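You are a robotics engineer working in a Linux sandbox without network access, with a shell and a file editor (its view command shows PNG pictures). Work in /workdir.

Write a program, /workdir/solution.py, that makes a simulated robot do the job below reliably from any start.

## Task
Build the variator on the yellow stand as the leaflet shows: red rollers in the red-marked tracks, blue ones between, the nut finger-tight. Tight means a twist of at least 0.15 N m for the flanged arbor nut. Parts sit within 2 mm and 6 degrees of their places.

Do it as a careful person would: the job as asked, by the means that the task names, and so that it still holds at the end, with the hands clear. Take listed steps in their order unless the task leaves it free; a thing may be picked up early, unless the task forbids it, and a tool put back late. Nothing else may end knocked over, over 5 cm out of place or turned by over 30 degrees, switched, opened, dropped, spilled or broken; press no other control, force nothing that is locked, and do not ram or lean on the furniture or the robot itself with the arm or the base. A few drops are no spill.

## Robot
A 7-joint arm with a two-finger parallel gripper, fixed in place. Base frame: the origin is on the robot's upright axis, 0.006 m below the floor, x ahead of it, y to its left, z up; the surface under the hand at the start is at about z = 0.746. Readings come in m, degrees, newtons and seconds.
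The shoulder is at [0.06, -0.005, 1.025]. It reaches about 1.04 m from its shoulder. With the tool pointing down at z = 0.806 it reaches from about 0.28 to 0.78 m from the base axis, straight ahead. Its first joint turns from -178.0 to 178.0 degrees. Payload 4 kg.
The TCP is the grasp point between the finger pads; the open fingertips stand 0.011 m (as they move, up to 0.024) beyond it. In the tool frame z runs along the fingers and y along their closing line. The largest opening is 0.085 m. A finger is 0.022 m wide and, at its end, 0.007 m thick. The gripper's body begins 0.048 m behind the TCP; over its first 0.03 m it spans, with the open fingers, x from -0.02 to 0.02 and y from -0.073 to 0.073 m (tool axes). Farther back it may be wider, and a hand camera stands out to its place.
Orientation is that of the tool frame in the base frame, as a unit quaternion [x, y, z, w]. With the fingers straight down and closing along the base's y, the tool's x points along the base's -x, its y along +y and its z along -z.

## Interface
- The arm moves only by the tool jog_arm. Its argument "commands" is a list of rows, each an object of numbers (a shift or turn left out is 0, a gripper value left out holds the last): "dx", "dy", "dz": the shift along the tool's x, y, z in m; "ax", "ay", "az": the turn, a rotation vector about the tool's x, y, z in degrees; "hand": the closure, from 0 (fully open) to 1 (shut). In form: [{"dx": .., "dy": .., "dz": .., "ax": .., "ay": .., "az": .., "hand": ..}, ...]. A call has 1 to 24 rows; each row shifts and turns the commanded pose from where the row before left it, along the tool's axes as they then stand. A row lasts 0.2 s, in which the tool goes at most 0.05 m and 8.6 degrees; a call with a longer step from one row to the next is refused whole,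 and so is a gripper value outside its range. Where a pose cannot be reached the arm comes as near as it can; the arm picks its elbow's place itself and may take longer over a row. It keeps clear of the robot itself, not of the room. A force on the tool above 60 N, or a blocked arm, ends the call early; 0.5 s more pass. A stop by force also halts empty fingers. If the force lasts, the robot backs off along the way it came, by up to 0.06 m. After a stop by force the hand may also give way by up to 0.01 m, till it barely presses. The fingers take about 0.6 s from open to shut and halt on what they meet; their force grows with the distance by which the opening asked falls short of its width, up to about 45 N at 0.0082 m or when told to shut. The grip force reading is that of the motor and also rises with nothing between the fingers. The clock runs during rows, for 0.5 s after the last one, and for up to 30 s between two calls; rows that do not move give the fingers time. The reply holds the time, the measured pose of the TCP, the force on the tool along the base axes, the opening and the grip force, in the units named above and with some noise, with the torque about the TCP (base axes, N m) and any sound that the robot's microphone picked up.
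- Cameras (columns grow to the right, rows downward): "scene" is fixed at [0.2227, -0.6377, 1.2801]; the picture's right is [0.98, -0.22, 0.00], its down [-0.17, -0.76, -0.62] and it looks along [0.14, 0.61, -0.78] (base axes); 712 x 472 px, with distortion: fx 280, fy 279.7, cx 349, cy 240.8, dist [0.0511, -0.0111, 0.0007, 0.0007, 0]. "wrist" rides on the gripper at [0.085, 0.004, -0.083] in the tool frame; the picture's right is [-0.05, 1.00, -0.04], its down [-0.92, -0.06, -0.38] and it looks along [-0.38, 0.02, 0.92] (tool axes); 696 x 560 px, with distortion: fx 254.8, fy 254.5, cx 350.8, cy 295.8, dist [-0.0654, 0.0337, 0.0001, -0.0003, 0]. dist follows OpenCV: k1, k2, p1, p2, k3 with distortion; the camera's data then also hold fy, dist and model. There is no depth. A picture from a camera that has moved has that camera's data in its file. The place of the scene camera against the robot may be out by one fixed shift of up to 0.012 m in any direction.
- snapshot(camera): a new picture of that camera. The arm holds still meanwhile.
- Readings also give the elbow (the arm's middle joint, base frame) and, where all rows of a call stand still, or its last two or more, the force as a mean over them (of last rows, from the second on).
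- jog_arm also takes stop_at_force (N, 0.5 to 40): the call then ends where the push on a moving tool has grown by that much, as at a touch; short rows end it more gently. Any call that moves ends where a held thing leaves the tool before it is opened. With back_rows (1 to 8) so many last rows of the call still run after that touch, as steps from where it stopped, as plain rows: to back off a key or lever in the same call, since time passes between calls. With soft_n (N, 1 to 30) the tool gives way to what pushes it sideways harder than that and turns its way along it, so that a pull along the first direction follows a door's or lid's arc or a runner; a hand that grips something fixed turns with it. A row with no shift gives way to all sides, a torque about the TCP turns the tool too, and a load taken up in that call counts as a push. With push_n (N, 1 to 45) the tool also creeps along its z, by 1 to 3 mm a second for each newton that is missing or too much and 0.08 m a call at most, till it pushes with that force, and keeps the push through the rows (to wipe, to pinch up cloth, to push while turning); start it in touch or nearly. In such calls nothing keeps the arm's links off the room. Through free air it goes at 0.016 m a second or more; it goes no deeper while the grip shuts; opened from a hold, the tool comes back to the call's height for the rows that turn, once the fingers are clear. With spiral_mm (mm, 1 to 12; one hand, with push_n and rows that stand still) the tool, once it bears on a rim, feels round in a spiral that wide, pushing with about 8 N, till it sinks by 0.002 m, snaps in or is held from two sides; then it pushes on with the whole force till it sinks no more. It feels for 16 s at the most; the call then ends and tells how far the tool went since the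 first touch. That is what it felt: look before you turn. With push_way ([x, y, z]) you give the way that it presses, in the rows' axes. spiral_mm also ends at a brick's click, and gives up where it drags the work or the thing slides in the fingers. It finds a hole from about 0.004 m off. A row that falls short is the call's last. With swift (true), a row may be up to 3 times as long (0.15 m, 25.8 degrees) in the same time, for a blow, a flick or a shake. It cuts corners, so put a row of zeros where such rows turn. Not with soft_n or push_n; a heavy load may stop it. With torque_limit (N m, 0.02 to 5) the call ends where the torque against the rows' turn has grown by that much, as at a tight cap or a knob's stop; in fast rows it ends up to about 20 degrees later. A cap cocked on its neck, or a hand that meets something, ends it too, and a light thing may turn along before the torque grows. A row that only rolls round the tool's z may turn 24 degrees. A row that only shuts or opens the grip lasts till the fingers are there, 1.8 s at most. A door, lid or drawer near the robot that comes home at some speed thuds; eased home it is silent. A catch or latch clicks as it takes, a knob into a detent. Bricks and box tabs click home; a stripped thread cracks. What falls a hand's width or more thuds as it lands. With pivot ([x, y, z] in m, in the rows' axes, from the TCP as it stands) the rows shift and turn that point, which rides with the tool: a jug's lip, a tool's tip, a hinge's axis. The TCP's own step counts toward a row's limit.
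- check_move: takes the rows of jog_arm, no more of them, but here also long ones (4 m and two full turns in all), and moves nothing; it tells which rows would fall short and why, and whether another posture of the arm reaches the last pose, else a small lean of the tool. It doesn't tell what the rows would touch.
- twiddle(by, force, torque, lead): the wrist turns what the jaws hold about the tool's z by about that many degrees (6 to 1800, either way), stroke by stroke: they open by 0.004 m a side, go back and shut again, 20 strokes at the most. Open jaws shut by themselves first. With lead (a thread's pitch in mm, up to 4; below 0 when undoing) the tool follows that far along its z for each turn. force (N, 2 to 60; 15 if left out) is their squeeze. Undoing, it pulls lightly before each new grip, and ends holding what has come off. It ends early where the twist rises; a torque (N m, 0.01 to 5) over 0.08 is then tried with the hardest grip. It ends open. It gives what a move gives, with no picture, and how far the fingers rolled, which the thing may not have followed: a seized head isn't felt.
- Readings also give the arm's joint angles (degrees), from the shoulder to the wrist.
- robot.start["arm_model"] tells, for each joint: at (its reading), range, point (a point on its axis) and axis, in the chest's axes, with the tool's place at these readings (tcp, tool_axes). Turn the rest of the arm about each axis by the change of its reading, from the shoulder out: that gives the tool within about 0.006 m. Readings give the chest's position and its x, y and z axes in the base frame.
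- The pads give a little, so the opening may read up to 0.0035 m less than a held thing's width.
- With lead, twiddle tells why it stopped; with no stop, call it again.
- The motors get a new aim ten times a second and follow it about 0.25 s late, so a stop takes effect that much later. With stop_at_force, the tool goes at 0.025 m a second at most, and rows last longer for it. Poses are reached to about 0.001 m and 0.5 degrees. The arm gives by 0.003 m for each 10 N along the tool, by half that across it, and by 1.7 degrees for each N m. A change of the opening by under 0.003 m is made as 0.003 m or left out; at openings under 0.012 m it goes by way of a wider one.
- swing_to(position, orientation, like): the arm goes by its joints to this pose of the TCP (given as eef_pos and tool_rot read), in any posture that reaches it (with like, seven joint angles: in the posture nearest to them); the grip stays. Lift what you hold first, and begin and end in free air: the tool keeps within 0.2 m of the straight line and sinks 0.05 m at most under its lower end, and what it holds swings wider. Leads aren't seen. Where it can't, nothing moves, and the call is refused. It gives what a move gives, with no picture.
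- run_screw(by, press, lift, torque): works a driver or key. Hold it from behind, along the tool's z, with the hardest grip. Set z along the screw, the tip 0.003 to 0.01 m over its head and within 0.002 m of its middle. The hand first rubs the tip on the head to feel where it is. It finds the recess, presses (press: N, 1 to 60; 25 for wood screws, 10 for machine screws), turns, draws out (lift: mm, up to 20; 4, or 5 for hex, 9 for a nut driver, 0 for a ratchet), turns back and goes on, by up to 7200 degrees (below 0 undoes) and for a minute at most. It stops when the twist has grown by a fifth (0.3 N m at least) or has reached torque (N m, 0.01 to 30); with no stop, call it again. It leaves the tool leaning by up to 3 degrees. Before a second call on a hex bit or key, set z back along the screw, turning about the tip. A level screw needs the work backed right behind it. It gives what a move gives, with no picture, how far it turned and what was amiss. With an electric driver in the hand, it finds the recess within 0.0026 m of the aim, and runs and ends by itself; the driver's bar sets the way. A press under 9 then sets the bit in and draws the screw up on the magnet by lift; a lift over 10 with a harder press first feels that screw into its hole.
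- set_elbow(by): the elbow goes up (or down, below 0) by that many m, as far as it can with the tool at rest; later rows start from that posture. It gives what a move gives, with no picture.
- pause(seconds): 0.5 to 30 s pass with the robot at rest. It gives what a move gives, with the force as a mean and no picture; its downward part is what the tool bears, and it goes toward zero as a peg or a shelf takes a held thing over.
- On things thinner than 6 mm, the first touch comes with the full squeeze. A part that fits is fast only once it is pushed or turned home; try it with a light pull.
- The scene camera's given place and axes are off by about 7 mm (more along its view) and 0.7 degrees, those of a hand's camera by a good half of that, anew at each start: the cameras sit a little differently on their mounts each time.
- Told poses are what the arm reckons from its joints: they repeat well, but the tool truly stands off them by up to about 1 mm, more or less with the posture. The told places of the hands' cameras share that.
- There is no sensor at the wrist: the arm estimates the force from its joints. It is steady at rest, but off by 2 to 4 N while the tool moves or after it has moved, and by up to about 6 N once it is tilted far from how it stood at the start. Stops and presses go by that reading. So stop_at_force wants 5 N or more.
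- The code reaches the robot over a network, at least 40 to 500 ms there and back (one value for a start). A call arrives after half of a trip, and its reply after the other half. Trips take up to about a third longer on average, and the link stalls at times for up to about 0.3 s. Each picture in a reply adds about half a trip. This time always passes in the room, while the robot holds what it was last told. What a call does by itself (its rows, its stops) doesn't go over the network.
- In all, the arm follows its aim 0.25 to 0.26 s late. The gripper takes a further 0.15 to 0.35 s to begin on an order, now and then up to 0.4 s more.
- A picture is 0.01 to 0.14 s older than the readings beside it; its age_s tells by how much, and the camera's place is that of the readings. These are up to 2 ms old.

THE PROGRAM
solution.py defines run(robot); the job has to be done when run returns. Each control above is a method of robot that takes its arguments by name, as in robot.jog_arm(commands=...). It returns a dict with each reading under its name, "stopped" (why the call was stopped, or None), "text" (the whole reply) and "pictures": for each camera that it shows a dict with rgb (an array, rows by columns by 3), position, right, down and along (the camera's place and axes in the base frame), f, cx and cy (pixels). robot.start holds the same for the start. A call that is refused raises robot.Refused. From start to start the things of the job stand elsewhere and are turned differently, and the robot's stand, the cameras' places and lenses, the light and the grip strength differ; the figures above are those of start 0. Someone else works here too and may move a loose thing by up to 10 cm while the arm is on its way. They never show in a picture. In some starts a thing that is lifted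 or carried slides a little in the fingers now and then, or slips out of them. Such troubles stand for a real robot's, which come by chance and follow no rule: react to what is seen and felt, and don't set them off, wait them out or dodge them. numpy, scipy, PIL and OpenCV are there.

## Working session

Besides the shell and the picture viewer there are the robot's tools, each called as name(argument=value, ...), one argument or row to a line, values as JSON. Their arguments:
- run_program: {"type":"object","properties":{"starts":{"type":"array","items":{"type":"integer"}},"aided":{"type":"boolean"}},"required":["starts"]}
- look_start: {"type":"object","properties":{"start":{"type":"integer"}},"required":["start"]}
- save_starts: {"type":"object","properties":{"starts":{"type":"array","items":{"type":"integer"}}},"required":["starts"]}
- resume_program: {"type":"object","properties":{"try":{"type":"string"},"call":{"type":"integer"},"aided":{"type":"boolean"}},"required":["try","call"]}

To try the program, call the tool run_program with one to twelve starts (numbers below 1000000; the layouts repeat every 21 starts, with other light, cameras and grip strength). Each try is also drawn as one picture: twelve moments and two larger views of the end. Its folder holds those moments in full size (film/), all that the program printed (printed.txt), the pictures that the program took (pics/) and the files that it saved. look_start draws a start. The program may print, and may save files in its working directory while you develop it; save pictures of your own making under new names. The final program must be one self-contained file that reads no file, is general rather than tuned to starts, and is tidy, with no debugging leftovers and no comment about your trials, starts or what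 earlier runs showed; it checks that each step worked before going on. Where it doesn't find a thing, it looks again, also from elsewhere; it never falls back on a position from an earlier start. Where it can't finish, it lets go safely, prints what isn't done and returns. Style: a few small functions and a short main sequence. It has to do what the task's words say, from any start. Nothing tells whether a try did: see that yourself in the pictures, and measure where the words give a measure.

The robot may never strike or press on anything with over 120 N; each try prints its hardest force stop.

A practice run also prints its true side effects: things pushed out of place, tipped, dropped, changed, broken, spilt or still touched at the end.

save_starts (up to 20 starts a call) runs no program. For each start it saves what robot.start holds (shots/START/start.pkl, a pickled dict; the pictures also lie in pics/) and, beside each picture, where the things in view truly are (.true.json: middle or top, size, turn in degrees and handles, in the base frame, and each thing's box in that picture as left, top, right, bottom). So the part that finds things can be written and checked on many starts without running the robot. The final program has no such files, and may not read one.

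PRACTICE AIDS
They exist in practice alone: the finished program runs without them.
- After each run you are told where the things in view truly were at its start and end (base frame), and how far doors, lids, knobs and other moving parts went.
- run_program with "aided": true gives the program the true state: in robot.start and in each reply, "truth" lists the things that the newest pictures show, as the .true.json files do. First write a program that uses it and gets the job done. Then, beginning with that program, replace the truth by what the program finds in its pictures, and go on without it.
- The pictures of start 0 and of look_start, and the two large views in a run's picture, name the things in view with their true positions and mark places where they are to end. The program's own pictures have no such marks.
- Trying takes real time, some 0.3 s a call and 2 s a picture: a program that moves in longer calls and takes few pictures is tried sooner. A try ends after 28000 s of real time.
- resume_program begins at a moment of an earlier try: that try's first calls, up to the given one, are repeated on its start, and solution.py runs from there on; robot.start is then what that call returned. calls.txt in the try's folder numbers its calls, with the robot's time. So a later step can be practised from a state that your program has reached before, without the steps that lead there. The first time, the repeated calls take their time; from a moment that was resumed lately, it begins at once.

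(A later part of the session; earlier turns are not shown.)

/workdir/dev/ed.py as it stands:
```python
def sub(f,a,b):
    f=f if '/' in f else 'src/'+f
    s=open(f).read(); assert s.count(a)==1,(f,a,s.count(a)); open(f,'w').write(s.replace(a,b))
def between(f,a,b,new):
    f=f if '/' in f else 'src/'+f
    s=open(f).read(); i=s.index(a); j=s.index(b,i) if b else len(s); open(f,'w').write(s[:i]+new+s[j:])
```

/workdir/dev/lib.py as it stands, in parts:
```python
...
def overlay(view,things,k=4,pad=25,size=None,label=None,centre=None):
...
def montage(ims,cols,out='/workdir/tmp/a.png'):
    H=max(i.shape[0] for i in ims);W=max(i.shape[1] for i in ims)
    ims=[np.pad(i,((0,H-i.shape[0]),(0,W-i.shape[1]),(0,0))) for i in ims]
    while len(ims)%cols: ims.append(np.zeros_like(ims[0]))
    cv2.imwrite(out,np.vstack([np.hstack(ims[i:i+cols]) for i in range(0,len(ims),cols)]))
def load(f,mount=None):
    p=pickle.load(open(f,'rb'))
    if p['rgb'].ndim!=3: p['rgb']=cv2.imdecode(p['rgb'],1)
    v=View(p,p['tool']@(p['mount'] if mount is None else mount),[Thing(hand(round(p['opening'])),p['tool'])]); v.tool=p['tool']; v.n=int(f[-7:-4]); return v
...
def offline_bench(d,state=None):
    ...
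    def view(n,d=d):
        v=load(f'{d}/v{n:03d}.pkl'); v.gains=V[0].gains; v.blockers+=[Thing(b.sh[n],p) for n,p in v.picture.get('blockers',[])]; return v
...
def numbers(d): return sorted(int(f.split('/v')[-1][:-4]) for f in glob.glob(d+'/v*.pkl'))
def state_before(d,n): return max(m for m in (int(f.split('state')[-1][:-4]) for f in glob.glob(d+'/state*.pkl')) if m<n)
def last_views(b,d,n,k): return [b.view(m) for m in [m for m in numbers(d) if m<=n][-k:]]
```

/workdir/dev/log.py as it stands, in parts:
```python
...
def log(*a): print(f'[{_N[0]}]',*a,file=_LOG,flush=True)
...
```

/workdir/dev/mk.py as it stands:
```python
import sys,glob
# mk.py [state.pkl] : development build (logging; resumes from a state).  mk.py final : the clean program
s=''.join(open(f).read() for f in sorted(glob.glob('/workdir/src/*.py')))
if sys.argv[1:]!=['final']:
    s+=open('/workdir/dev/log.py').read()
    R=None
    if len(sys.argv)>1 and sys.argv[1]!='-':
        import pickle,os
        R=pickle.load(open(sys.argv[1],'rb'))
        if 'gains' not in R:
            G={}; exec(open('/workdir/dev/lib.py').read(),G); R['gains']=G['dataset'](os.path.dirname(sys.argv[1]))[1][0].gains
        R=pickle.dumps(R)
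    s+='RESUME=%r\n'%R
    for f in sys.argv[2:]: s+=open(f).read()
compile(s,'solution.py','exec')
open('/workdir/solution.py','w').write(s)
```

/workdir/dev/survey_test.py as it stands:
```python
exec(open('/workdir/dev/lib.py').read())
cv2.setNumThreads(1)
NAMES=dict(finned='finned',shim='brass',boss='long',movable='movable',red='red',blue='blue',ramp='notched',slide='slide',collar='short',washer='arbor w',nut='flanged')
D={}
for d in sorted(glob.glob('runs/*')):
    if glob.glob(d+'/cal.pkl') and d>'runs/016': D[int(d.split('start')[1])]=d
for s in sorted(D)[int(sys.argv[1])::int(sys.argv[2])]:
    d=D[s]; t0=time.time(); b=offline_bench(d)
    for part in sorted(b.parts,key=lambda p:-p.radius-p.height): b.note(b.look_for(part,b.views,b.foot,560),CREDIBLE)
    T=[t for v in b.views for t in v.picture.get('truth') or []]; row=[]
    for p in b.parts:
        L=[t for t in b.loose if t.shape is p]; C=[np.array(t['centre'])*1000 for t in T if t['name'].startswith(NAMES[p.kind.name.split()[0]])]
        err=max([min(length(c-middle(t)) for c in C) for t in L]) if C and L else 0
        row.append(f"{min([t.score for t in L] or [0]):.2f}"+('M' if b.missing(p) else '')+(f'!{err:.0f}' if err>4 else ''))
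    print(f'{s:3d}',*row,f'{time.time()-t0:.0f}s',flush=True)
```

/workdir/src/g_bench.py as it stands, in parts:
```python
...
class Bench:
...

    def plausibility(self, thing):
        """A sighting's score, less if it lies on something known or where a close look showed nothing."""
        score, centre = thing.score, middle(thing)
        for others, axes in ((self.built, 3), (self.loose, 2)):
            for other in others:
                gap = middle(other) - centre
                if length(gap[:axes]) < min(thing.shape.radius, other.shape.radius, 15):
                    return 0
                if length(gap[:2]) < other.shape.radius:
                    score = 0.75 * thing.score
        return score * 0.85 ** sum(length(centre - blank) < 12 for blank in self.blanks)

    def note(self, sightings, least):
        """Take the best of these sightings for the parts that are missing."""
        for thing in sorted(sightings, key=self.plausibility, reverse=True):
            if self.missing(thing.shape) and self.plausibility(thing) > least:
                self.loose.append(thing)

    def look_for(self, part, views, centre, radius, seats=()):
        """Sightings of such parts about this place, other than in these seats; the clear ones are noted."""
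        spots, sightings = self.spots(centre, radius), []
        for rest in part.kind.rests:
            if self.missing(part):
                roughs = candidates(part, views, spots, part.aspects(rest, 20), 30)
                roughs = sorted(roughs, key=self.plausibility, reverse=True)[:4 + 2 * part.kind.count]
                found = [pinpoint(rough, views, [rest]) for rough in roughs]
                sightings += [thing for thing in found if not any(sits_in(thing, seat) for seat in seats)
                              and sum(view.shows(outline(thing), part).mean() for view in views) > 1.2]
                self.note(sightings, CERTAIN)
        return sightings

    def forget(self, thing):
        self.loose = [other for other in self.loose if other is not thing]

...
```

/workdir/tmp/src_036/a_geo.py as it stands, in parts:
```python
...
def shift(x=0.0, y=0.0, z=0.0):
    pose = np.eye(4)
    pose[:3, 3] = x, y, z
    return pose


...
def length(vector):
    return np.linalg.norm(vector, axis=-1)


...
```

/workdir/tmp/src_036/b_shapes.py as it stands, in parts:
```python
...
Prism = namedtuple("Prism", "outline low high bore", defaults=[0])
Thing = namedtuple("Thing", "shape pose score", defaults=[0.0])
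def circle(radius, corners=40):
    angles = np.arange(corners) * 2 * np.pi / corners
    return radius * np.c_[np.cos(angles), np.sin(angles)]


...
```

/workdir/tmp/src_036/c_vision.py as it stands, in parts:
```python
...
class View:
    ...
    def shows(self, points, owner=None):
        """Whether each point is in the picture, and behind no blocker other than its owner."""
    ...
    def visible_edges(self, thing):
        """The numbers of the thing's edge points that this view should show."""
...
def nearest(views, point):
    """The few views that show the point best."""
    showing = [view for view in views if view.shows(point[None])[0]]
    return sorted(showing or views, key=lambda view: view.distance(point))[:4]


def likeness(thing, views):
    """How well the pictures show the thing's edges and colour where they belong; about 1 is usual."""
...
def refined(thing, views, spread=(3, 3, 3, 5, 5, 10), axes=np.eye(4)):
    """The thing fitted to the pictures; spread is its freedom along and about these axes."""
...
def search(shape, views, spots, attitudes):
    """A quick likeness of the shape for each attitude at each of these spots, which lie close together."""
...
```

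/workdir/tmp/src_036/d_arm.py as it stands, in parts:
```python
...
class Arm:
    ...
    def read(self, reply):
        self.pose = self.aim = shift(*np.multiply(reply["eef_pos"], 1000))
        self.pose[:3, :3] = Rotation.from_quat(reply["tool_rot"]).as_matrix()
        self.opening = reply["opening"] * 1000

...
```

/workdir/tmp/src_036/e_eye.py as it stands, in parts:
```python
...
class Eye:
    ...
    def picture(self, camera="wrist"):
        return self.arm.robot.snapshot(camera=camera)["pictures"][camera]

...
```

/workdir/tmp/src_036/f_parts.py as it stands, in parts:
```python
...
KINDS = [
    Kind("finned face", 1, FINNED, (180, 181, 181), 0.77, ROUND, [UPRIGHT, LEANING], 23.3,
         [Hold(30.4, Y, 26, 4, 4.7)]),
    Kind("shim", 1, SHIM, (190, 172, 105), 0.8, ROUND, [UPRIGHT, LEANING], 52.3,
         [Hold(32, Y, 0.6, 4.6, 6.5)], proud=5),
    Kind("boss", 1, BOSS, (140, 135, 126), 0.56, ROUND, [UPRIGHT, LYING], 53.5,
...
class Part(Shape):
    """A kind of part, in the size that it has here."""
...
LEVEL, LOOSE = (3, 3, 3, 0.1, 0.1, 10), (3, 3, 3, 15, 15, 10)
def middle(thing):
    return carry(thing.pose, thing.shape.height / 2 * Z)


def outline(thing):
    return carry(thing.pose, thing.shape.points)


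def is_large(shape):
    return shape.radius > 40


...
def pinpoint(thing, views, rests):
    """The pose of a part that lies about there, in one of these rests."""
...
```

```bash
cd /workdir && cat > tmp/e.py <<'EOF'
exec(open('dev/ed.py').read())
between('src/g_bench.py','    def plausibility(self, thing):','    def note(self','''    def plausibility(self, thing):
        """A sighting's score, less if it lies on something known or where a close look showed nothing.

        It is nil inside the table or another thing, and in mid air.
        """
        centre, height = middle(thing), outline(thing)[:, 2].min() - self.foot[2]
        score = thing.score if height < 28 else 0
        for others, axes in ((self.built, 3), (self.loose, 2)):
            for other in others:
                gap = middle(other) - centre
                if height < -6 or length(gap[:axes]) < min(thing.shape.radius, other.shape.radius, 15):
                    return 0
                if length(gap[:2]) < other.shape.radius:
                    score = 0.75 * thing.score
        return score * 0.85 ** sum(length(centre - blank) < 12 for blank in self.blanks)

    def is_mistaken(self, thing, views):
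        """Whether another of the small rings, which look alike from above, fits this sighting better."""
        part, rings = thing.shape, [other for other in self.parts if other.kind.count == 1 and not is_large(other)]
        rivals = (refined(Thing(other, thing.pose @ shift(z=part.height - other.height)), views, LEVEL)
                  for other in rings if other is not part)
        return part in rings and max(map(self.plausibility, rivals)) > self.plausibility(thing)

''')
sub('src/g_bench.py','''                              and sum(view.shows(outline(thing), part).mean() for view in views) > 1.2]
''','''                              and sum(view.shows(outline(thing), part).mean() for view in views) > 1.2
                              and not self.is_mistaken(thing, nearest(views, middle(thing)))]
''')
sub('dev/survey_test.py',"d>'runs/016'","d>(sys.argv[3] if len(sys.argv)>3 else 'runs/016')")
EOF
python3 tmp/e.py; cat > tmp/t26.py <<'EOF'
exec(open('dev/lib.py').read())
d='runs/038_start130'; b=offline_bench(d,27)
for t in list(b.loose):
    if t.shape.kind.name in('collar','boss','nut','shim'): b.forget(t)
for name in ('collar','nut','washer','boss','shim'):
    t0=time.time(); S=b.look_for(b.sh[name],b.views,b.foot,560); print(name,[(round(t.score,2),round(b.plausibility(t),2),middle(t).round()) for t in S if t.score>.4],'->',middle(b.loose[-1]).round(),round(time.time()-t0))
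b=offline_bench(d,531); V=last_views(b,d,539,3)
S=b.look_for(b.sh['collar'],V,np.r_[467,-512,b.foot[2]],180); print([(round(t.score,2),middle(t).round()) for t in S if t.score>.4],'->',middle(b.loose[-1]).round())
EOF
python3 tmp/t26.py
```

```text
collar [(np.float64(0.72), 0, array([ 360., -586.,  738.]))] -> [ 360. -586.  738.] 7
nut [(np.float64(0.93), 0, array([ 156., -661.,  748.])), (np.float64(0.45), np.float64(0.45), array([ 480., -190.,  737.])), (np.float64(0.44), np.float64(0.44), array([ 216., -601.,  752.]))] -> [ 156. -661.  748.] 7
washer [(np.float64(0.94), 0, array([  96., -597.,  752.])), (np.float64(0.41), np.float64(0.31), array([ 587., -381.,  753.]))] -> [  96. -597.  752.] 6
boss [(np.float64(1.21), 0, array([ 497., -245.,  761.])), (np.float64(1.19), 0, array([ 497., -245.,  761.]))] -> [ 497. -245.  761.] 7
shim [(np.float64(0.98), 0, array([ 196., -505.,  752.]))] -> [ 196. -505.  752.] 5
[(np.float64(0.73), array([ 360., -586.,  738.])), (np.float64(0.74), array([ 360., -587.,  737.]))] -> [ 360. -587.  737.]
```

```bash
cd /workdir && (python3 dev/survey_test.py 0 2 runs/024 > tmp/s0.txt 2>&1 &  python3 dev/survey_test.py 1 2 runs/024 > tmp/s1.txt 2>&1; wait); sort -n tmp/s0.txt tmp/s1.txt
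```

```text
Still running in the background as job /tmp/bash_jobs.1000/ba75f0fc69a0 (pid 12844).
```

```bash
cd /workdir; cat tmp/s0.txt tmp/s1.txt | wc -l; ls -d runs/* | awk '$0>"runs/024"' | sed 's/.*start//' | sort -u | wc -l; sort -n tmp/s0.txt tmp/s1.txt | grep -E "M|!|0\.[0-6]"
```

```text
24
46
  9 0.98 0.66 1.22 0.96 0.75 0.90 1.06 0.87 1.08 0.97 0.72 168s
 65 1.04 0.95 1.21 0.88 0.75 0.72 0.97 0.69 0.87 0.97 0.74 142s
```

```bash
cd /workdir; cat tmp/s0.txt tmp/s1.txt | wc -l; sed -n '/RUN_DOWN/,$p' runs/038_start118/log.txt | cut -c1-330 | head -24
```

```text
34
[719]  RUN_DOWN
[720]     jog_arm 1  [ 402.2 -402.8  940.3] F [-1.4, -0.7, -0.1] M [0.35, -0.35, 0.07] w 22.1 0.1 q347 [3.4, 79.7, -28.7] t 1281.8 
[721]     swing_to 0  [ 455.  -492.5  939.7] F [-1.9, 0.3, -0.3] M [0.15, -0.21, 0.23] w 22.1 0.1 q347 [-0.1, 49.0, 19.4] t 1285.0 
[722]     jog_arm 1  [ 455.  -492.5  939.7] F [-1.8, 0.4, -0.1] M [0.13, -0.21, 0.23] w 28.9 0.0 q347 [-0.1, 49.1, 19.4] t 1286.2 
[723]     jog_arm 16 {'stop_at_force': 7} [ 454.8 -492.3  877.6] F [-1.0, -0.5, 1.5] M [0.2, -0.09, 0.17] w 28.9 0.1 q347 [0.0, 55.8, 19.4] t 1290.0 
[724]     twiddle 0 {'by': 1800, 'force': 15, 'torque': 0.4, 'lead': 1.1535322460364117} [ 455.7 -492.8  874.7] F [-1.3, -0.6, -0.4] M [0.19, -0.21, 0.13] w 28.1 0.0 q347 [44.3, 58.2, -160.5] t 1352.3 
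[724] TEXT twiddle ['fingers rolled: 920.0', 'strokes: 6']
[725]     jog_arm 1  [ 455.7 -492.8  874.7] F [-1.2, -0.6, -0.3] M [0.19, -0.2, 0.13] w 28.1 0.0 q347 [44.3, 58.2, -160.5] t 1353.1 
[726]     jog_arm 1 {'stop_at_force': 7} [ 455.6 -491.6  875.5] F [-0.6, -0.7, 0.2] M [0.21, -0.15, 0.05] w 28.1 0.0 q347 [44.4, 56.9, -161.2] t 1353.9 
[727]     twiddle 0 {'by': 1800, 'force': 15, 'torque': 0.4, 'lead': 1.1535322460364117} [ 455.4 -492.9  872.4] F [-1.1, -0.9, 1.1] M [0.27, -0.1, 0.04] w 28.1 0.0 q347 [44.7, 58.0, -160.5] t 1424.2 
[727] TEXT twiddle ['fingers rolled: 900.0', 'strokes: 6']
[728]     jog_arm 1  [ 455.4 -492.9  872.4] F [-1.0, -0.8, 1.1] M [0.24, -0.09, 0.04] w 28.1 0.0 q347 [44.7, 58.0, -160.5] t 1425.0 
[729]     jog_arm 1 {'stop_at_force': 7} [ 455.1 -492.2  872.4] F [-0.6, -0.9, 0.9] M [0.29, -0.1, 0.13] w 28.1 0.1 q347 [44.8, 57.2, -161.0] t 1425.8 
[730]     twiddle 0 {'by': 1800, 'force': 15, 'torque': 0.4, 'lead': 1.1535322460364117} [ 454.8 -491.8  870.3] F [-1.7, -0.3, 0.8] M [0.26, -0.2, 0.02] w 27.3 0.0 q347 [44.6, 57.0, -161.1] t 1485.3 
[730] TEXT twiddle ['fingers rolled: 720.0', 'strokes: 5']
[731]     jog_arm 1  [ 454.8 -491.8  870.3] F [-1.7, -0.4, 0.7] M [0.27, -0.2, 0.02] w 27.3 0.0 q347 [44.6, 57.0, -161.1] t 1486.0 
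[732]     jog_arm 1 {'stop_at_force': 7} [ 455.5 -491.7  872.4] F [-2.1, -0.3, -0.1] M [0.25, -0.21, 0.01] w 27.3 0.1 q347 [44.7, 57.6, -161.0] t 1486.9 
[733]     twiddle 0 {'by': 1800, 'force': 15, 'torque': 0.4, 'lead': 1.1535322460364117} [ 455.1 -491.9  872.1] F [-0.3, -0.6, -0.8] M [0.43, -0.05, 0.16] w 30.4 0.1 q347 [16.8, 57.5, -37.1] t 1524.8 STOP
[733] TEXT twiddle ['fingers rolled: 225.0', 'strokes: 4', 'stopped: the twist at the wrist rose to the torque asked for']
[734]     jog_arm 3  [ 455.2 -492.3  897.3] F [-1.8, 0.0, 0.4] M [0.35, -0.09, 0.07] w 30.4 0.1 q347 [17.1, 55.2, -37.5] t 1526.0 
[736]     jog_arm 1  [ 455.4 -492.2  897.1] F [-1.8, 0.1, 0.6] M [0.34, -0.09, 0.07] w 30.4 0.0 q347 [17.0, 55.2, -37.5] t 1527.0 
[737]     jog_arm 2  [ 495.1 -451.3  907.4] F [-0.7, -0.5, -0.3] M [0.28, -0.14, 0.07] w 30.4 0.0 q347 [17.3, 55.7, -42.7] t 1528.2 
[739]     jog_arm 3  [ 431.9 -388.7  907.5] F [-0.2, 0.0, 0.2] M [0.36, -0.03, 0.18] w 30.4 0.2 q347 [17.7, 80.2, -40.5] t 1529.7 
[740]  confirm [ 0.4  0.4 -0.7] 1.11  
```

```bash
cd /workdir; sort -n tmp/s0.txt tmp/s1.txt | grep -E "M|!|0\.[0-6]|Error"; awk '{for(i=2;i<=12;i++){v=$i+0; if(!(i in m)||v<m[i])m[i]=v}; t+=$13; if($13+0>mx)mx=$13+0} END{for(i=2;i<=12;i++)printf "%s ",m[i]; print t/NR, mx}' tmp/s0.txt tmp/s1.txt; python3 dev/mk.py
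```

```text
  9 0.98 0.66 1.22 0.96 0.75 0.90 1.06 0.87 1.08 0.97 0.72 168s
 65 1.04 0.95 1.21 0.88 0.75 0.72 0.97 0.69 0.87 0.97 0.74 142s
100 0.98 1.06 0.99 0.80 0.70 0.62 0.96 0.75 0.91 1.04 0.78 139s
110 0.98 1.01 1.12 0.96 0.77 0.75 0.99 0.68 1.15 0.99 0.81 280s
111 1.03 1.12 1.25 0.96 0.69 0.91 0.95 0.85 1.15 1.10 0.90 150s
117 0.98 0.95 1.27 0.89 0.83 0.69 0.95 0.81 1.03 1.07 0.87 140s
0.94 0.66 0.9 0.8 0.69 0.62 0.87 0.68 0.7 0.81 0.72 142.609 280
```

run_program(
  starts=[151,119,120,122,124],
  aided=true,
)

```text
start 151: the program ran to its end; ended at 1266 s after 721 calls; force stops 0; side effects: none; picture: runs/039_start151/film.png
truly, at the start (base frame, m): finned drive face middle [0.733, -0.237, 0.757], turned 67.0 degrees; brass shim middle [0.196, -0.505, 0.752], turned -135.0 degrees; long sliding boss middle [0.498, -0.245, 0.762], turned 149.0 degrees; movable drive face middle [0.55, -0.362, 0.762], turned 151.0 degrees; red weight roller middle [0.19, -0.652, 0.751], turned 144.0 degrees; blue weight roller middle [0.261, -0.602, 0.751], turned 161.0 degrees; red weight roller middle [0.211, -0.612, 0.751], turned -114.0 degrees; blue weight roller middle [0.279, -0.666, 0.751], turned 133.0 degrees; red weight roller middle [0.232, -0.681, 0.751], turned 52.0 degrees; blue weight roller middle [0.291, -0.623, 0.751], turned -68.0 degrees; notched ramp plate middle [0.579, -0.108, 0.758], turned -129.0 degrees; slide guide middle [0.251, -0.76, 0.74], turned 173.0 degrees; slide guide middle [0.111, -0.554, 0.749], turned -23.0 degrees; slide guide middle [0.124, -0.567, 0.749], turned -143.0 degrees; short spacer collar middle [0.361, -0.586, 0.739], turned -34.0 degrees; arbor washer middle [0.096, -0.597, 0.752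], turned 51.0 degrees
truly, at the end (base frame, m): finned drive face middle [0.361, -0.453, 0.77], turned 32.0 degrees; movable drive face middle [0.361, -0.452, 0.805], turned 109.0 degrees; notched ramp plate middle [0.361, -0.452, 0.821], turned -131.0 degrees; slide guide middle [0.331, -0.486, 0.82], turned -130.0 degrees; slide guide middle [0.404, -0.461, 0.82], turned -11.0 degrees; slide guide middle [0.346, -0.41, 0.82], turned 109.0 degrees; short spacer collar middle [0.361, -0.452, 0.833], turned -32.0 degrees; arbor washer middle [0.361, -0.453, 0.84], turned 65.0 degrees; flanged arbor nut middle [0.361, -0.452, 0.847], turned -44.0 degrees; variator arbor middle [0.36, -0.452, 0.793], turned -131.0 degrees; pulley board middle [0.576, -0.199, 0.748], turned -139.0 degrees; roller board middle [0.201, -0.619, 0.744], turned -138.0 degrees; variator leaflet middle [0.544, -0.664, 0.866], turned -137.0 degrees
The variator is built and its nut is tight.

start 119: the program ran to its end; ended at 1029 s after 521 calls; force stops 0; side effects: none; picture: runs/039_start119/film.png
truly, at the start (base frame, m): finned drive face middle [0.675, -0.374, 0.752], turned 159.0 degrees; brass shim middle [0.121, -0.519, 0.75], turned 42.0 degrees; long sliding boss middle [0.463, -0.216, 0.759], turned -129.0 degrees; movable drive face middle [0.474, -0.369, 0.759], turned 82.0 degrees; red weight roller middle [0.243, -0.609, 0.749], turned 50.0 degrees; blue weight roller middle [0.154, -0.704, 0.749], turned 120.0 degrees; red weight roller middle [0.174, -0.653, 0.749], turned -70.0 degrees; blue weight roller middle [0.157, -0.587, 0.749], turned 89.0 degrees; red weight roller middle [0.194, -0.607, 0.749], turned 58.0 degrees; blue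 weight roller middle [0.233, -0.662, 0.749], turned -151.0 degrees; notched ramp plate middle [0.553, -0.209, 0.756], turned -120.0 degrees; slide guide middle [0.144, -0.621, 0.747], turned 178.0 degrees; slide guide middle [0.246, -0.57, 0.739], turned 0.0 degrees; slide guide middle [0.126, -0.48, 0.747], turned -28.0 degrees; short spacer collar middle [0.086, -0.631, 0.746], turned 152.0 degrees; arbor washer middle [0.031, -0.614, 0.75], turned -127.0 degrees
truly, at the end (base frame, m): finned drive face middle [0.373, -0.517, 0.767], turned 131.0 degrees; movable drive face middle [0.373, -0.518, 0.801], turned 102.0 degrees; notched ramp plate middle [0.373, -0.517, 0.815], turned -138.0 degrees; slide guide middle [0.364, -0.477, 0.815], turned 102.0 degrees; slide guide middle [0.341, -0.546, 0.815], turned -138.0 degrees; slide guide middle [0.413, -0.53, 0.815], turned -18.0 degrees; short spacer collar middle [0.373, -0.517, 0.827], turned 179.0 degrees; arbor washer middle [0.373, -0.517, 0.834], turned -98.0 degrees; flanged arbor nut middle [0.373, -0.517, 0.841], turned 106.0 degrees; variator arbor middle [0.373, -0.517, 0.789], turned -129.0 degrees; pulley board middle [0.516, -0.289, 0.746], turned -163.0 degrees; roller board middle [0.132, -0.627, 0.742], turned -133.0 degrees; variator leaflet middle [0.529, -0.674, 0.865], turned -137.0 degrees
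The variator is built and its nut is tight.

start 120: the program ran to its end; ended at 1176 s after 628 calls; force stops 0; side effects: none; picture: runs/039_start120/film.png
truly, at the start (base frame, m): finned drive face middle [0.603, 0.252, 0.766], turned -173.0 degrees; brass shim middle [0.396, -0.287, 0.762], turned -108.0 degrees; long sliding boss middle [0.361, 0.073, 0.771], turned 122.0 degrees; movable drive face middle [0.536, 0.099, 0.771], turned -5.0 degrees; red weight roller middle [0.524, -0.297, 0.761], turned 69.0 degrees; blue weight roller middle [0.571, -0.362, 0.761], turned 146.0 degrees; red weight roller middle [0.549, -0.404, 0.761], turned 154.0 degrees; blue weight roller middle [0.514, -0.346, 0.761], turned -177.0 degrees; red weight roller middle [0.425, -0.435, 0.761], turned -15.0 degrees; blue weight roller middle [0.483, -0.404, 0.761], turned 67.0 degrees; notched ramp plate middle [0.416, 0.229, 0.768], turned -90.0 degrees; slide guide middle [0.563, -0.33, 0.759], turned 166.0 degrees; slide guide middle [0.58, -0.457, 0.751], turned 102.0 degrees; slide guide middle [0.439, -0.245, 0.751], turned 157.0 degrees; short spacer collar middle [0.489, -0.465, 0.758], turned -6.0 degrees; arbor washer middle [0.366, -0.412, 0.762], turned -112.0 degrees
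truly, at the end (base frame, m): finned drive face middle [0.482, -0.087, 0.779], turned 153.0 degrees; movable drive face middle [0.482, -0.087, 0.812], turned -38.0 degrees; notched ramp plate middle [0.482, -0.087, 0.827], turned -158.0 degrees; slide guide middle [0.443, -0.104, 0.826], turned -157.0 degrees; slide guide middle [0.488, -0.045, 0.826], turned 82.0 degrees; slide guide middle [0.516, -0.113, 0.826], turned -39.0 degrees; short spacer collar middle [0.482, -0.087, 0.838], turned 24.0 degrees; arbor washer middle [0.482, -0.087, 0.845], turned -71.0 degrees; flanged arbor nut middle [0.482, -0.087, 0.852], turned 37.0 degrees; variator arbor middle [0.482, -0.087, 0.801], turned -152.0 degrees; pulley board middle [0.477, 0.167, 0.758], turned -94.0 degrees; variator leaflet middle [0.784, -0.166, 0.877], turned -82.0 degrees; roller board middle [0.459, -0.374, 0.754], turned -104.0 degrees
The variator is built and its nut is tight.

start 122: the program ran to its end; ended at 1281 s after 581 calls; force stops 0; side effects: none; picture: runs/039_start122/film.png
truly, at the start (base frame, m): finned drive face middle [0.691, -0.147, 0.765], turned 36.0 degrees; brass shim middle [0.219, -0.469, 0.762], turned 55.0 degrees; long sliding boss middle [0.423, -0.218, 0.771], turned 31.0 degrees; movable drive face middle [0.54, -0.274, 0.771], turned 116.0 degrees; red weight roller middle [0.341, -0.621, 0.761], turned 162.0 degrees; blue weight roller middle [0.286, -0.503, 0.761], turned 158.0 degrees; red weight roller middle [0.3, -0.63, 0.761], turned -138.0 degrees; blue weight roller middle [0.249, -0.62, 0.761], turned -123.0 degrees; red weight roller middle [0.26, -0.686, 0.761], turned -127.0 degrees; blue weight roller middle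 [0.295, -0.572, 0.761], turned 57.0 degrees; notched ramp plate middle [0.503, -0.09, 0.768], turned -72.0 degrees; slide guide middle [0.148, -0.594, 0.759], turned -100.0 degrees; slide guide middle [0.331, -0.546, 0.759], turned 148.0 degrees; slide guide middle [0.205, -0.617, 0.759], turned -141.0 degrees; short spacer collar middle [0.155, -0.666, 0.758], turned 20.0 degrees; arbor washer middle [0.117, -0.56, 0.762], turned -127.0 degrees
truly, at the end (base frame, m): finned drive face middle [0.382, -0.395, 0.78], turned -31.0 degrees; movable drive face middle [0.382, -0.394, 0.815], turned 21.0 degrees; notched ramp plate middle [0.382, -0.394, 0.831], turned -99.0 degrees; slide guide middle [0.375, -0.438, 0.83], turned -99.0 degrees; slide guide middle [0.347, -0.366, 0.83], turned 141.0 degrees; slide guide middle [0.424, -0.378, 0.83], turned 21.0 degrees; short spacer collar middle [0.381, -0.395, 0.843], turned 52.0 degrees; arbor washer middle [0.381, -0.395, 0.85], turned -94.0 degrees; flanged arbor nut middle [0.382, -0.394, 0.857], turned 116.0 degrees; variator arbor middle [0.382, -0.394, 0.803], turned -96.0 degrees; variator leaflet middle [0.604, -0.54, 0.876], turned -130.0 degrees; pulley board middle [0.524, -0.181, 0.758], turned -125.0 degrees; roller board middle [0.222, -0.584, 0.754], turned -138.0 degrees
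The variator is built and its nut is tight.

start 124: the program ran to its end; ended at 988 s after 537 calls; force stops 0; side effects: none; picture: runs/039_start124/film.png
truly, at the start (base frame, m): finned drive face middle [0.704, -0.12, 0.767], turned 75.0 degrees; brass shim middle [0.211, -0.411, 0.763], turned 43.0 degrees; long sliding boss middle [0.413, -0.126, 0.772], turned -21.0 degrees; movable drive face middle [0.533, -0.212, 0.772], turned 12.0 degrees; red weight roller middle [0.348, -0.509, 0.762], turned 113.0 degrees; blue weight roller middle [0.294, -0.512, 0.762], turned -13.0 degrees; red weight roller middle [0.226, -0.566, 0.762], turned -124.0 degrees; blue weight roller middle [0.241, -0.517, 0.762], turned 127.0 degrees; red weight roller middle [0.285, -0.599, 0.762], turned -72.0 degrees; blue weight roller middle [0.29, -0.557, 0.762], turned 61.0 degrees; notched ramp plate middle [0.55, -0.024, 0.769], turned 145.0 degrees; slide guide middle [0.259, -0.469, 0.76], turned 70.0 degrees; slide guide middle [0.258, -0.703, 0.751], turned 44.0 degrees; slide guide middle [0.321, -0.47, 0.76], turned 122.0 degrees; short spacer collar middle [0.136, -0.427, 0.756], turned -162.0 degrees; arbor washer middle [0.114, -0.509, 0.763], turned -124.0 degrees
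truly, at the end (base frame, m): finned drive face middle [0.408, -0.394, 0.781], turned 40.0 degrees; movable drive face middle [0.408, -0.394, 0.817], turned -22.0 degrees; notched ramp plate middle [0.408, -0.394, 0.832], turned 99.0 degrees; slide guide middle [0.402, -0.349, 0.831], turned 99.0 degrees; slide guide middle [0.373, -0.422, 0.831], turned -142.0 degrees; slide guide middle [0.451, -0.411, 0.831], turned -21.0 degrees; short spacer collar middle [0.408, -0.394, 0.844], turned -171.0 degrees; arbor washer middle [0.408, -0.394, 0.851], turned -89.0 degrees; flanged arbor nut middle [0.408, -0.394, 0.859], turned 120.0 degrees; variator arbor middle [0.408, -0.394, 0.804], turned -138.0 degrees; variator leaflet middle [0.592, -0.531, 0.876], turned -125.0 degrees; pulley board middle [0.544, -0.117, 0.758], turned -142.0 degrees; roller board middle [0.22, -0.527, 0.755], turned -135.0 degrees
The variator is built and its nut is tight.
```

```bash
cd /workdir; rm -rf tmp/src_039; cp -r src tmp/src_039; python3 dev/sum.py 039 | grep -vE " 0.00 \[|RUN_DOWN|SEEK|LAY_DOWN" | cut -c1-150 | head -150
```

```text
== 039_start119
   k 0.94 stand 604
   ramp plate: [326] face [ 0.4 -0.5 0.2] [ 0. 0. -3.2] 0.89 err -0.2 spin -8.9
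   collar: [438] hold [-0.5 0.4 -0. ] [ 0.3 -3.1 0. ] 0.74 truth[ 0.8 -0.8 -0.8] t0
   [521] END cpu 224 mem 320 spin -8.9 | The variator is built and its nut is tight.
== 039_start120
   k 0.927 stand 431
   shim: [84] insert [21.3, 13.4, 12.7, 6.9, 8.9, -2.9]
   boss: [100] TROUBLE it is not where it was seen
   [108] look_for boss 2s 1.04 [385. 92. 26.] t0
   movable face: [147] TEXT jog_arm ['stopped in row 3: the held thing left the tool']
   [155] look_for movable face 14s 0.92 [536. 99. 26.] t0
   red roller: [199] register [ 0.8 -0.3 1.9]
   slide guide: [392] TEXT swing_to ['heard: thud', 'stopped: the held thing left the tool']
   [399] look_for slide guide 56s 0.95 [ 587. -142. 7.] t90
   [462] grasp slide guide 0.74 [ 588.9 -141.6 9.7] r548 t90 truth[-1.9 0.5 1.8] t90 | tilt 0 yaw 12 w 13.0 0s
   [466] TROUBLE it cannot be built in as it is held
   [481] grasp slide guide 1.14 [ 382.2 -148.4 8.8] r355 t90 truth[-0.9 0.2 1.5] t90 | tilt -25 yaw -65 w 10.6 0s
   [489] grasp slide guide 1.16 [ 381.9 -146.6 7.5] r354 t90 truth[ 0.2 -0.1 -0.5] t90 | tilt -25 yaw -65 w 10.6 1s
   [493] TROUBLE it cannot be built in as it is held
   nut: [601] insert [2.0]
   [628] END cpu 302 mem 322 spin -5.2 | The variator is built and its nut is tight.
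== 039_start122
   k 0.986 stand 509
   boss: [101] hold [-0.8 0.1 0.2] [ 0.2 -0.6 4. ] 1.11 truth[ 0.1 -0.2 -0.9] t0
   [125] insert [49.9, 51.3, 40.2, 34.7, 36.3, 33.7, 33.6, 34.5, 31.9, 28.7, 29.0, -0.8]
   slide guide: [373] grasp slide guide 0.84 [ 147.4 -593.6 15.9] r600 t0 truth[ 0.3 -0.7 0.1] t0 | tilt -0 yaw -18 w 15.8 0s
   [429] TROUBLE it is not where it was seen
   [437] look_for slide guide 95s MISSING
   [444] look_for slide guide 15s 0.77 [ 223. -536. 17.] t0
   collar: [500] insert [9.3, 9.8, 9.4, 9.8, 9.5, -1.4]
   [581] END cpu 340 mem 321 spin -2.7 | The variator is built and its nut is tight.
== 039_start124
   k 0.999 stand 526
   [27] look_for collar 148s MISSING
   [27] WEAK 0.55 [ 136. -428. 12.] t35
   boss: [91] TROUBLE it is not where it was seen
   [99] look_for boss 3s 1.02 [ 456. -157. 29.] t0
   red roller: [190] grasp red roller 1.25 [ 347.6 -507.2 16. ] r583 t90 truth[ 1.8 0.3 -3.1] t0 | tilt 0 yaw -8 w 14.0 0s
   slide guide: [414] grasp slide guide 0.96 [ 320.9 -470.5 17. ] r538 t0 truth[-0.4 -0.3 -0. ] t0 | tilt -20 yaw 3 w 16.0 0s
   collar: [443] grasp collar 0.73 [ 134.2 -426.4 11.1] r433 t35 truth[-0.2 -0.1 -2.1] t32 | tilt 5 yaw 33 w 26.0 0s
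   [452] hold [-0.9 0.2 0.1] [ 0.1 0.9 -0.3] 0.92 truth[ 0.7 -0. -2.1] t4
   nut: [508] hold [-1.3 0.1 0.1] [ 0.1 0.5 -0.3] 1.00
   [537] END cpu 356 mem 321 spin -2.5 | The variator is built and its nut is tight.
== 039_start151
   k 0.989 stand 543
   blue roller: [239] TEXT swing_to ['heard: thud', 'stopped: the held thing left the tool']
   [246] look_for blue roller 6s MISSING
   [253] look_for blue roller 6s MISSING
   [269] look_for blue roller 7s 0.91 [ 84. -640. 19.] t90
   [301] TROUBLE it is not where it was seen
   [309] look_for blue roller 5s 0.96 [ 154. -566. 19.] t88
   [313] TROUBLE it is not where it was seen
   [321] look_for blue roller 4s 0.95 [ 98. -740. 9.] t90
   slide guide: [416] TROUBLE it cannot be built in as it is held
   [451] WEAK 1.02 [ 345. -410. 91.] t10
   [451] NOT CONFIRMED [ 1.7 -0.4 0.3] -0.01 0.06 0.71 truth[-1.5 -0.9 3.1] t7 FREE 1.02 [-0.6 1.1 3.5] lean[ 9.9 -0.7] yaw1.1
   [451] TROUBLE it does not lie in its seat
   [515] grasp slide guide 1.10 [ 251. -760.3 7.3] r784 t0 truth[-0.1 -0. -0.5] t0 | tilt 15 yaw -21 w 11.3 0s
   [519] TROUBLE it cannot be built in as it is held
   collar: [562] grasp collar 0.72 [ 358. -580.5 0.7] r653 t35 truth[ 5.6 -0.3 -6.5] t0 | tilt -5 yaw -1 w 25.7 0s
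   [571] hold [ 6. -0.1 4.9] [ 0.7 6.1 -2.2] 0.14 truth[ 0.4 0.2 -12. ] t35
   [604] insert [6.8, 7.2, 6.3, 6.4, 6.4, 6.5, 6.4, 6.3, 6.7, 6.2, 6.5, 6.1, 6.4, 7.3, 6.8, 7.0]
   [604] TROUBLE it does not go in
   [619] grasp collar 0.73 [ 423.1 -558.3 2.4] r666 t0 truth[ 2.6 1.1 -4.3] t0 | tilt 0 yaw 8 w 25.7 0s
   [628] hold [-1. -0.1 -0.7] [-0.2 -4.9 6. ] 0.69 truth[ 3.4 -0.1 -4.2] t0
   [640] insert [20.6, 22.2, 22.5, 7.1, 7.3, -2.2]
   [721] END cpu 257 mem 410 spin -0.8 | The variator is built and its nut is tight.
```

```bash
cd /workdir && sed -n '/^\[99\]/,/^\[125\]/p' runs/039_start122/log.txt | grep -E "force|hold|register" | cut -c1-150 | sed "s/{'stop_at_force': 7}//; s/q347.*//" ; sed -n '/^\[486\]/,/^\[500\]/p' runs/039_start122/log.txt | grep -E "force|hold|register" | cut -c1-150 | sed "s/{'stop_at_force': 7}//; s/q347.*//"; grep -E "cal|confirm" runs/039_start122/log.txt | head -5; cat > tmp/t27.py <<'EOF'
exec(open('dev/lib.py').read())
d='runs/039_start151'; ims=[]
for n in (562,619):
    b=offline_bench(d,state_before(d,n)); V=last_views(b,d,n,2); p=b.sh['collar']
    c=[np.array(t['centre'])*1000 for t in V[1].picture['truth'] if t['name'].startswith('short')][0]
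    T=Thing(p,shift(*c-p.height/2*Z)); r=refined(T,V,LEVEL)
    t=pinpoint([t for t in b.loose if t.shape is p][0] if n==562 else T,V,p.kind.rests)
    print([round(likeness(r,[v]),2) for v in V],(middle(r)-c).round(1),[round(likeness(t,[v]),2) for v in V],(middle(t)-c).round(1),[len(v.visible_edges(T)) for v in V])
    ims+=[overlay(v,x,size=330,pad=20) for x in (r,t) for v in V]
montage(ims,4)
EOF
python3 tmp/t27.py
```

```text
[27] cal [-3.32  2.56  7.55  0.34 -0.37  0.04] [ 380.9 -394.9  743.2] lean[0. 0.] yaw-96.1 gains [0.97 0.95 1.04] k 0.986 1.02
[56]  confirm [ 0.4 -0.3  0.4] 0.81 truth[ 0.5 -0.1 -0.7] t0 
[84]  confirm [-0.   0.   0.4] 0.75 truth[ 0.  -0.2 -0.8] t0 
[133]  confirm [-0.7  1.  -0.1] 0.85 truth[ 0.7 -0.1 -0.2] t0 
[161]  confirm [ 0.1 -0.3 -0.1] 1.03 truth[ 0.8  0.7 -0.1] t0 
[np.float64(0.62), np.float64(0.75)] [-0.7  1.4 -3.7] [np.float64(0.86), np.float64(0.66)] [-3.   5.5 -6. ] [136, 131]
[np.float64(0.57), np.float64(0.82)] [-0.6  2.2 -3. ] [np.float64(0.57), np.float64(0.83)] [-0.7  2.4 -3.6] [135, 131]
```

View /workdir/tmp/a.png

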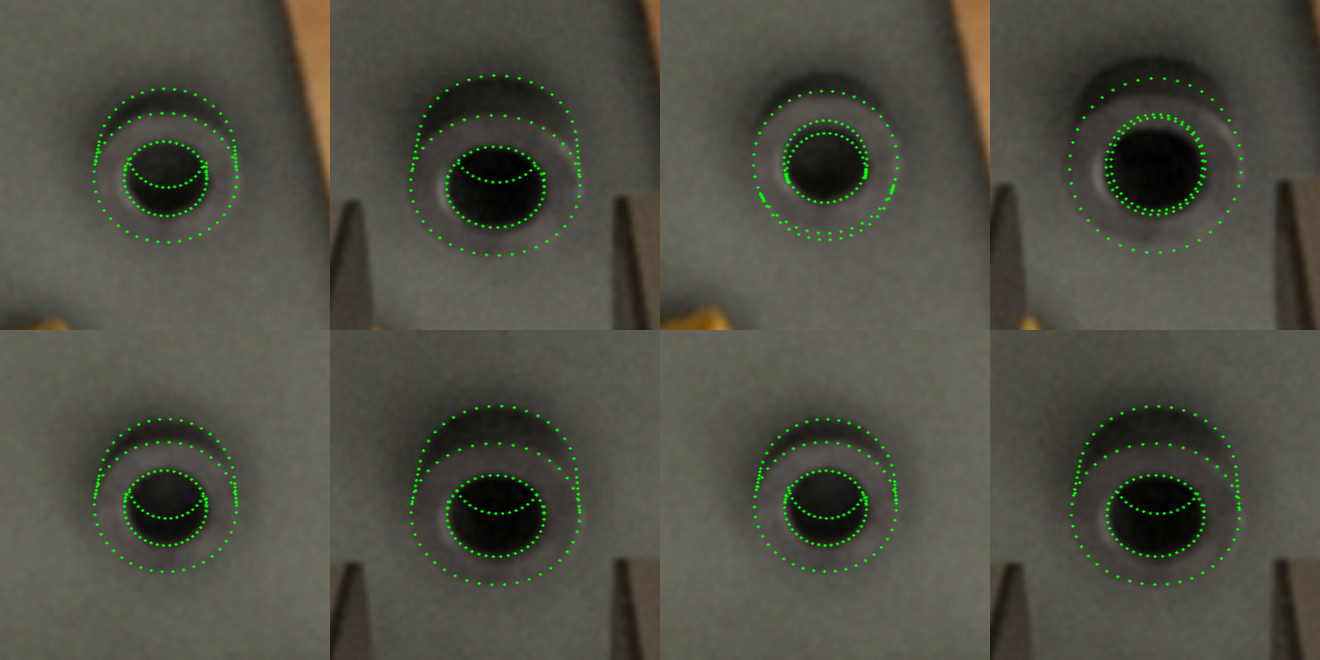

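```bash
cd /workdir && cat > dev/bias.py <<'EOF'
import glob,re,sys,numpy as np
np.set_printoptions(precision=1,suppress=True)
G={};P={}
for f in sorted(glob.glob('runs/0*/log.txt')):
    if f<'runs/'+sys.argv[1]: continue
    for l in open(f):
        if 'ATTEMPT' in l: part=l.split('ATTEMPT ')[1].strip()
        m=re.search(r'(grasp|hold|confirm) .*truth\[(.*?)\]',l)
        if m:
            a=[float(x) for x in m[2].split()]
            if max(map(abs,a))<7 and ' 0.00 [' not in l: G.setdefault((part,m[1]),[]).append(a)
        m=re.search(r' insert \[(.*?)\]',l)
        if m: P.setdefault(part,[]).append(len(m[1].split(',')))
for p in P:
    print(f'{p:13s}',*[f"{k} {np.mean(G[p,k],0)}±{np.std(G[p,k],0)}" for k in('grasp','hold') if (p,k) in G],dict(zip(*[x.tolist() for x in np.unique(P[p],return_counts=True)])))
EOF
python3 dev/bias.py 033; awk -F'[][]' '$2>=99 && $2<=125 || $2>=486 && $2<=500' runs/039_start122/log.txt | grep -E "force|hold|register" | cut -c1-150 | sed "s/{'stop_at_force': 7}//; s/q347.*//"
```

```text
finned face   grasp [0.1 0.1 0.2]±[0.5 0.4 0.5] hold [-0.2  0.1  0.1]±[0.6 0.4 0.6] {1: 21, 2: 5, 3: 2, 4: 1}
shim          grasp [ 0.4  0.1 -0.7]±[0.6 0.5 0.8] hold [ 0.3  0.2 -0.4]±[0.5 0.4 0.6] {1: 24, 2: 3, 4: 1, 6: 1, 16: 1}
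boss          grasp [ 0.2 -0.1 -1. ]±[0.5 0.4 0.5] hold [ 0.7  0.  -1. ]±[0.6 0.4 1. ] {1: 23, 2: 3, 4: 1, 6: 1, 12: 1, 16: 1}
movable face  grasp [ 0.3  0.2 -0.8]±[0.5 0.5 0.5] hold [ 0.   0.1 -0.5]±[0.6 0.5 0.6] {1: 28, 3: 1}
red roller    grasp [ 0.4  0.2 -0.7]±[0.6 0.5 0.8] {1: 86, 12: 1}
blue roller   grasp [ 0.4  0.2 -0.5]±[0.5 0.5 0.7] {1: 84, 2: 1, 6: 1}
ramp plate    grasp [ 0.2  0.1 -0.7]±[0.6 0.5 0.5] hold [ 0.1  0.1 -0.5]±[0.6 0.4 0.7] {1: 26, 2: 2, 7: 1}
slide guide   grasp [ 0.2  0.1 -0.1]±[0.5 0.4 0.6] {1: 85, 2: 1, 4: 2}
collar        grasp [ 0.6  0.1 -1.2]±[1.2 0.6 1.3] hold [ 1.  -0.1 -1.2]±[0.7 0.5 1. ] {1: 23, 2: 2, 3: 1, 6: 2, 16: 2}
washer        grasp [ 0.2  0.1 -0.2]±[0.5 0.5 0.5] hold [ 0.4  0.1 -0.5]±[0.6 0.4 0.7] {1: 26, 2: 1, 4: 1}
nut           grasp [ 0.   0.1 -0.5]±[0.6 0.5 0.8] hold [ 0.   0.4 -0.1]±[0.3 0.3 0.3] {1: 24, 2: 2, 4: 2, 6: 1}
[101]  register [-0.1 -0.2  0.1]
[101]  hold [-0.8  0.1  0.2] [ 0.2 -0.6  4. ] 1.11 truth[ 0.1 -0.2 -0.9] t0
[103]     jog_arm 24  [ 381.2 -394.3  890.4] F [-1.5, 2.4, 1.1] M [0.06, 0.15, -0.05] w 23.6 39.6 
[105]     jog_arm 24  [ 381.5 -395.7  891.8] F [-1.7, 0.8, -0.8] M [0.03, -0.07, 0.02] w 23.6 40.3 
[107]     jog_arm 24  [ 381.5 -394.9  880.7] F [-0.7, 5.8, -1.3] M [-0.35, 0.28, 0.0] w 23.6 39.9 
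[109]     jog_arm 24  [ 381.3 -394.7  875.2] F [0.0, 3.2, -0.7] M [0.02, 0.19, 0.03] w 23.6 40.7 
[111]     jog_arm 21  [ 381.4 -395.2  876.8] F [0.3, 5.7, -0.2] M [-0.04, 0.33, 0.03] w 23.6 40.2 
[113]     jog_arm 22  [ 381.  -394.6  874.2] F [-0.3, 2.9, -1.3] M [0.16, 0.02, 0.06] w 23.6 40.3 
[115]     jog_arm 20  [ 381.4 -394.7  874.1] F [1.5, 4.5, -1.5] M [-0.04, 0.24, -0.07] w 23.6 40.1 
[117]     jog_arm 20  [ 381.1 -395.   875. ] F [1.7, 4.1, -1.2] M [0.13, 0.27, -0.06] w 23.6 40.6 
[119]     jog_arm 21  [ 381.  -394.7  872.4] F [1.3, 4.3, -0.8] M [0.03, 0.31, -0.08] w 23.6 40.2 
[121]     jog_arm 19  [ 381.2 -394.5  869.2] F [-1.2, 4.2, -0.5] M [0.14, 0.1, -0.07] w 23.6 40.6 
[123]     jog_arm 16  [ 381.3 -394.8  869.5] F [-0.6, 1.5, -0.7] M [0.07, 0.11, -0.02] w 23.6 40.3 
[125]     jog_arm 18  [ 380.5 -393.7  839.7] F [3.4, -1.4, 1.6] M [0.06, 0.24, 0.03] w 23.6 40.3 
[488]  register [ 0.3 -0.4 -0. ]
[488]  hold [-1.1  0.1 -0. ] [ 0.1 -1.5  0. ] 1.10 truth[ 0.7 -0.  -1.6] t0
[490]     jog_arm 20  [ 381.8 -396.1  875.2] F [-0.4, 0.5, -0.1] M [0.21, 0.1, 0.1] w 25.2 36.8 
[492]     jog_arm 8  [ 382.6 -396.   875.7] F [0.0, 2.5, 1.3] M [0.07, 0.33, -0.05] w 25.2 36.7 
[494]     jog_arm 8  [ 382.3 -396.2  875.3] F [-0.2, 4.6, 0.7] M [-0.09, 0.32, 0.03] w 25.2 35.9 
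[496]     jog_arm 8  [ 382.5 -396.   875.7] F [0.0, 2.7, 0.6] M [0.18, 0.27, -0.02] w 25.2 37.1 
[498]     jog_arm 7  [ 382.4 -396.3  875.4] F [0.5, 0.5, 0.1] M [0.26, 0.25, 0.06] w 25.2 36.5 
[500]     jog_arm 8  [ 381.3 -395.2  864.5] F [0.4, 0.4, 3.3] M [0.18, 0.12, 0.04] w 25.2 36.5 
```

```bash
cd /workdir && cat > tmp/t28.py <<'EOF'
exec(open('dev/lib.py').read())
import re
name,tn=sys.argv[1],sys.argv[2]
variants=dict(collar=[(13,12,7.5),(13,12,7.2),(12.8,12,7.3),(12.7,12,7.5),(12.7,12,7.2),(13,12,7.0),(12.8,11.7,7.3)],boss=[(12,39,7.5),(12,39,7.2),(11.8,39,7.3),(11.8,39,7.5),(12,38.5,7.3),(11.8,38.5,7.3)])[name]
R={v:[] for v in variants}; H={v:[] for v in variants}
kind=[k for k in KINDS if k.name==name][0]
for d in sorted(glob.glob('runs/03[35679]*')):
    L=open(d+'/log.txt').read(); m=re.search(r'\[(\d+)\]  grasp '+name+r' .*truth',L)
    if not m: continue
    h=re.search(r'\[(\d+)\]  hold',L[m.end():])
    k=pickle.load(open(d+'/cal.pkl','rb'))[3]; N=[n for n in numbers(d) if n<=int(m[1])][-2:]
    V=[load(f'{d}/v{n:03d}.pkl') for n in N]; W=load(f'{d}/v{int(h[1]):03d}.pkl')
    for v in variants:
        p=Part(kind._replace(prisms=[Prism(circle(v[0]),0,v[1],v[2])]),k)
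        for views,out,free in ((V,R,(LEVEL,)),([W],H,((1,.3,.3,.5,2,1),W.tool))):
            t=[t for t in views[-1].picture['truth'] if t['name'].startswith(tn)]
            if not t or t[0]['tilt']>2: continue
            c=np.array(t[0]['centre'])*1000; r=refined(Thing(p,shift(*c-p.height/2*Z)),views,*free)
            out[v].append([*((c-middle(r))@views[-1].tool[:3,:3]),r.score])
for v in variants: print(name,v,np.mean(R[v],0),np.std(R[v],0)[:3],'| hold',np.mean(H[v],0),np.std(H[v],0)[:3])
EOF
(python3 tmp/t28.py collar short > tmp/r0.txt 2>&1 & python3 tmp/t28.py boss long > tmp/r1.txt 2>&1; wait); cat tmp/r0.txt tmp/r1.txt
```

```text
collar (13, 12, 7.5) [ 0.36  0.16 -0.99  1.06] [0.71 0.49 0.92] | hold [ 0.26 -0.06 -0.02  0.87] [0.4  0.33 0.06]
collar (13, 12, 7.2) [ 0.38  0.15 -0.94  1.04] [0.65 0.51 0.83] | hold [ 0.32  0.01 -0.    0.85] [0.38 0.3  0.08]
collar (12.8, 12, 7.3) [ 0.18  0.19 -0.65  1.04] [0.69 0.49 0.91] | hold [ 0.14  0.02 -0.02  0.87] [0.41 0.34 0.09]
collar (12.7, 12, 7.5) [ 0.1   0.23 -0.55  1.06] [0.75 0.48 1.04] | hold [0.09 0.02 0.01 0.88] [0.42 0.37 0.07]
collar (12.7, 12, 7.2) [ 0.07  0.2  -0.45  1.02] [0.68 0.49 0.92] | hold [ 0.01  0.06 -0.02  0.84] [0.45 0.34 0.1 ]
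collar (13, 12, 7.0) [ 0.38  0.18 -0.81  1.01] [0.64 0.53 0.79] | hold [ 0.29  0.07 -0.02  0.81] [0.48 0.29 0.12]
collar (12.8, 11.7, 7.3) [ 0.15  0.2  -0.51  1.04] [0.69 0.49 0.9 ] | hold [ 0.1   0.03 -0.02  0.88] [0.44 0.34 0.09]
boss (12, 39, 7.5) [ 0.31 -0.1  -1.11  1.04] [0.42 0.37 0.54] | hold [ 0.02  0.04 -0.1   1.15] [0.44 0.33 0.08]
boss (12, 39, 7.2) [ 0.32 -0.1  -1.14  1.03] [0.44 0.38 0.52] | hold [-0.1   0.06 -0.07  1.16] [0.44 0.34 0.08]
boss (11.8, 39, 7.3) [ 0.22 -0.05 -1.03  1.05] [0.42 0.38 0.53] | hold [-0.18  0.08 -0.01  1.18] [0.45 0.36 0.07]
boss (11.8, 39, 7.5) [ 0.22 -0.06 -0.97  1.03] [0.42 0.38 0.51] | hold [-0.12  0.09  0.    1.16] [0.45 0.35 0.07]
boss (12, 38.5, 7.3) [ 0.3  -0.1  -0.93  1.03] [0.43 0.38 0.53] | hold [-0.02  0.06 -0.05  1.18] [0.45 0.34 0.08]
boss (11.8, 38.5, 7.3) [ 0.22 -0.06 -0.81  1.05] [0.42 0.38 0.53] | hold [-0.16  0.08  0.01  1.18] [0.45 0.36 0.08]
```

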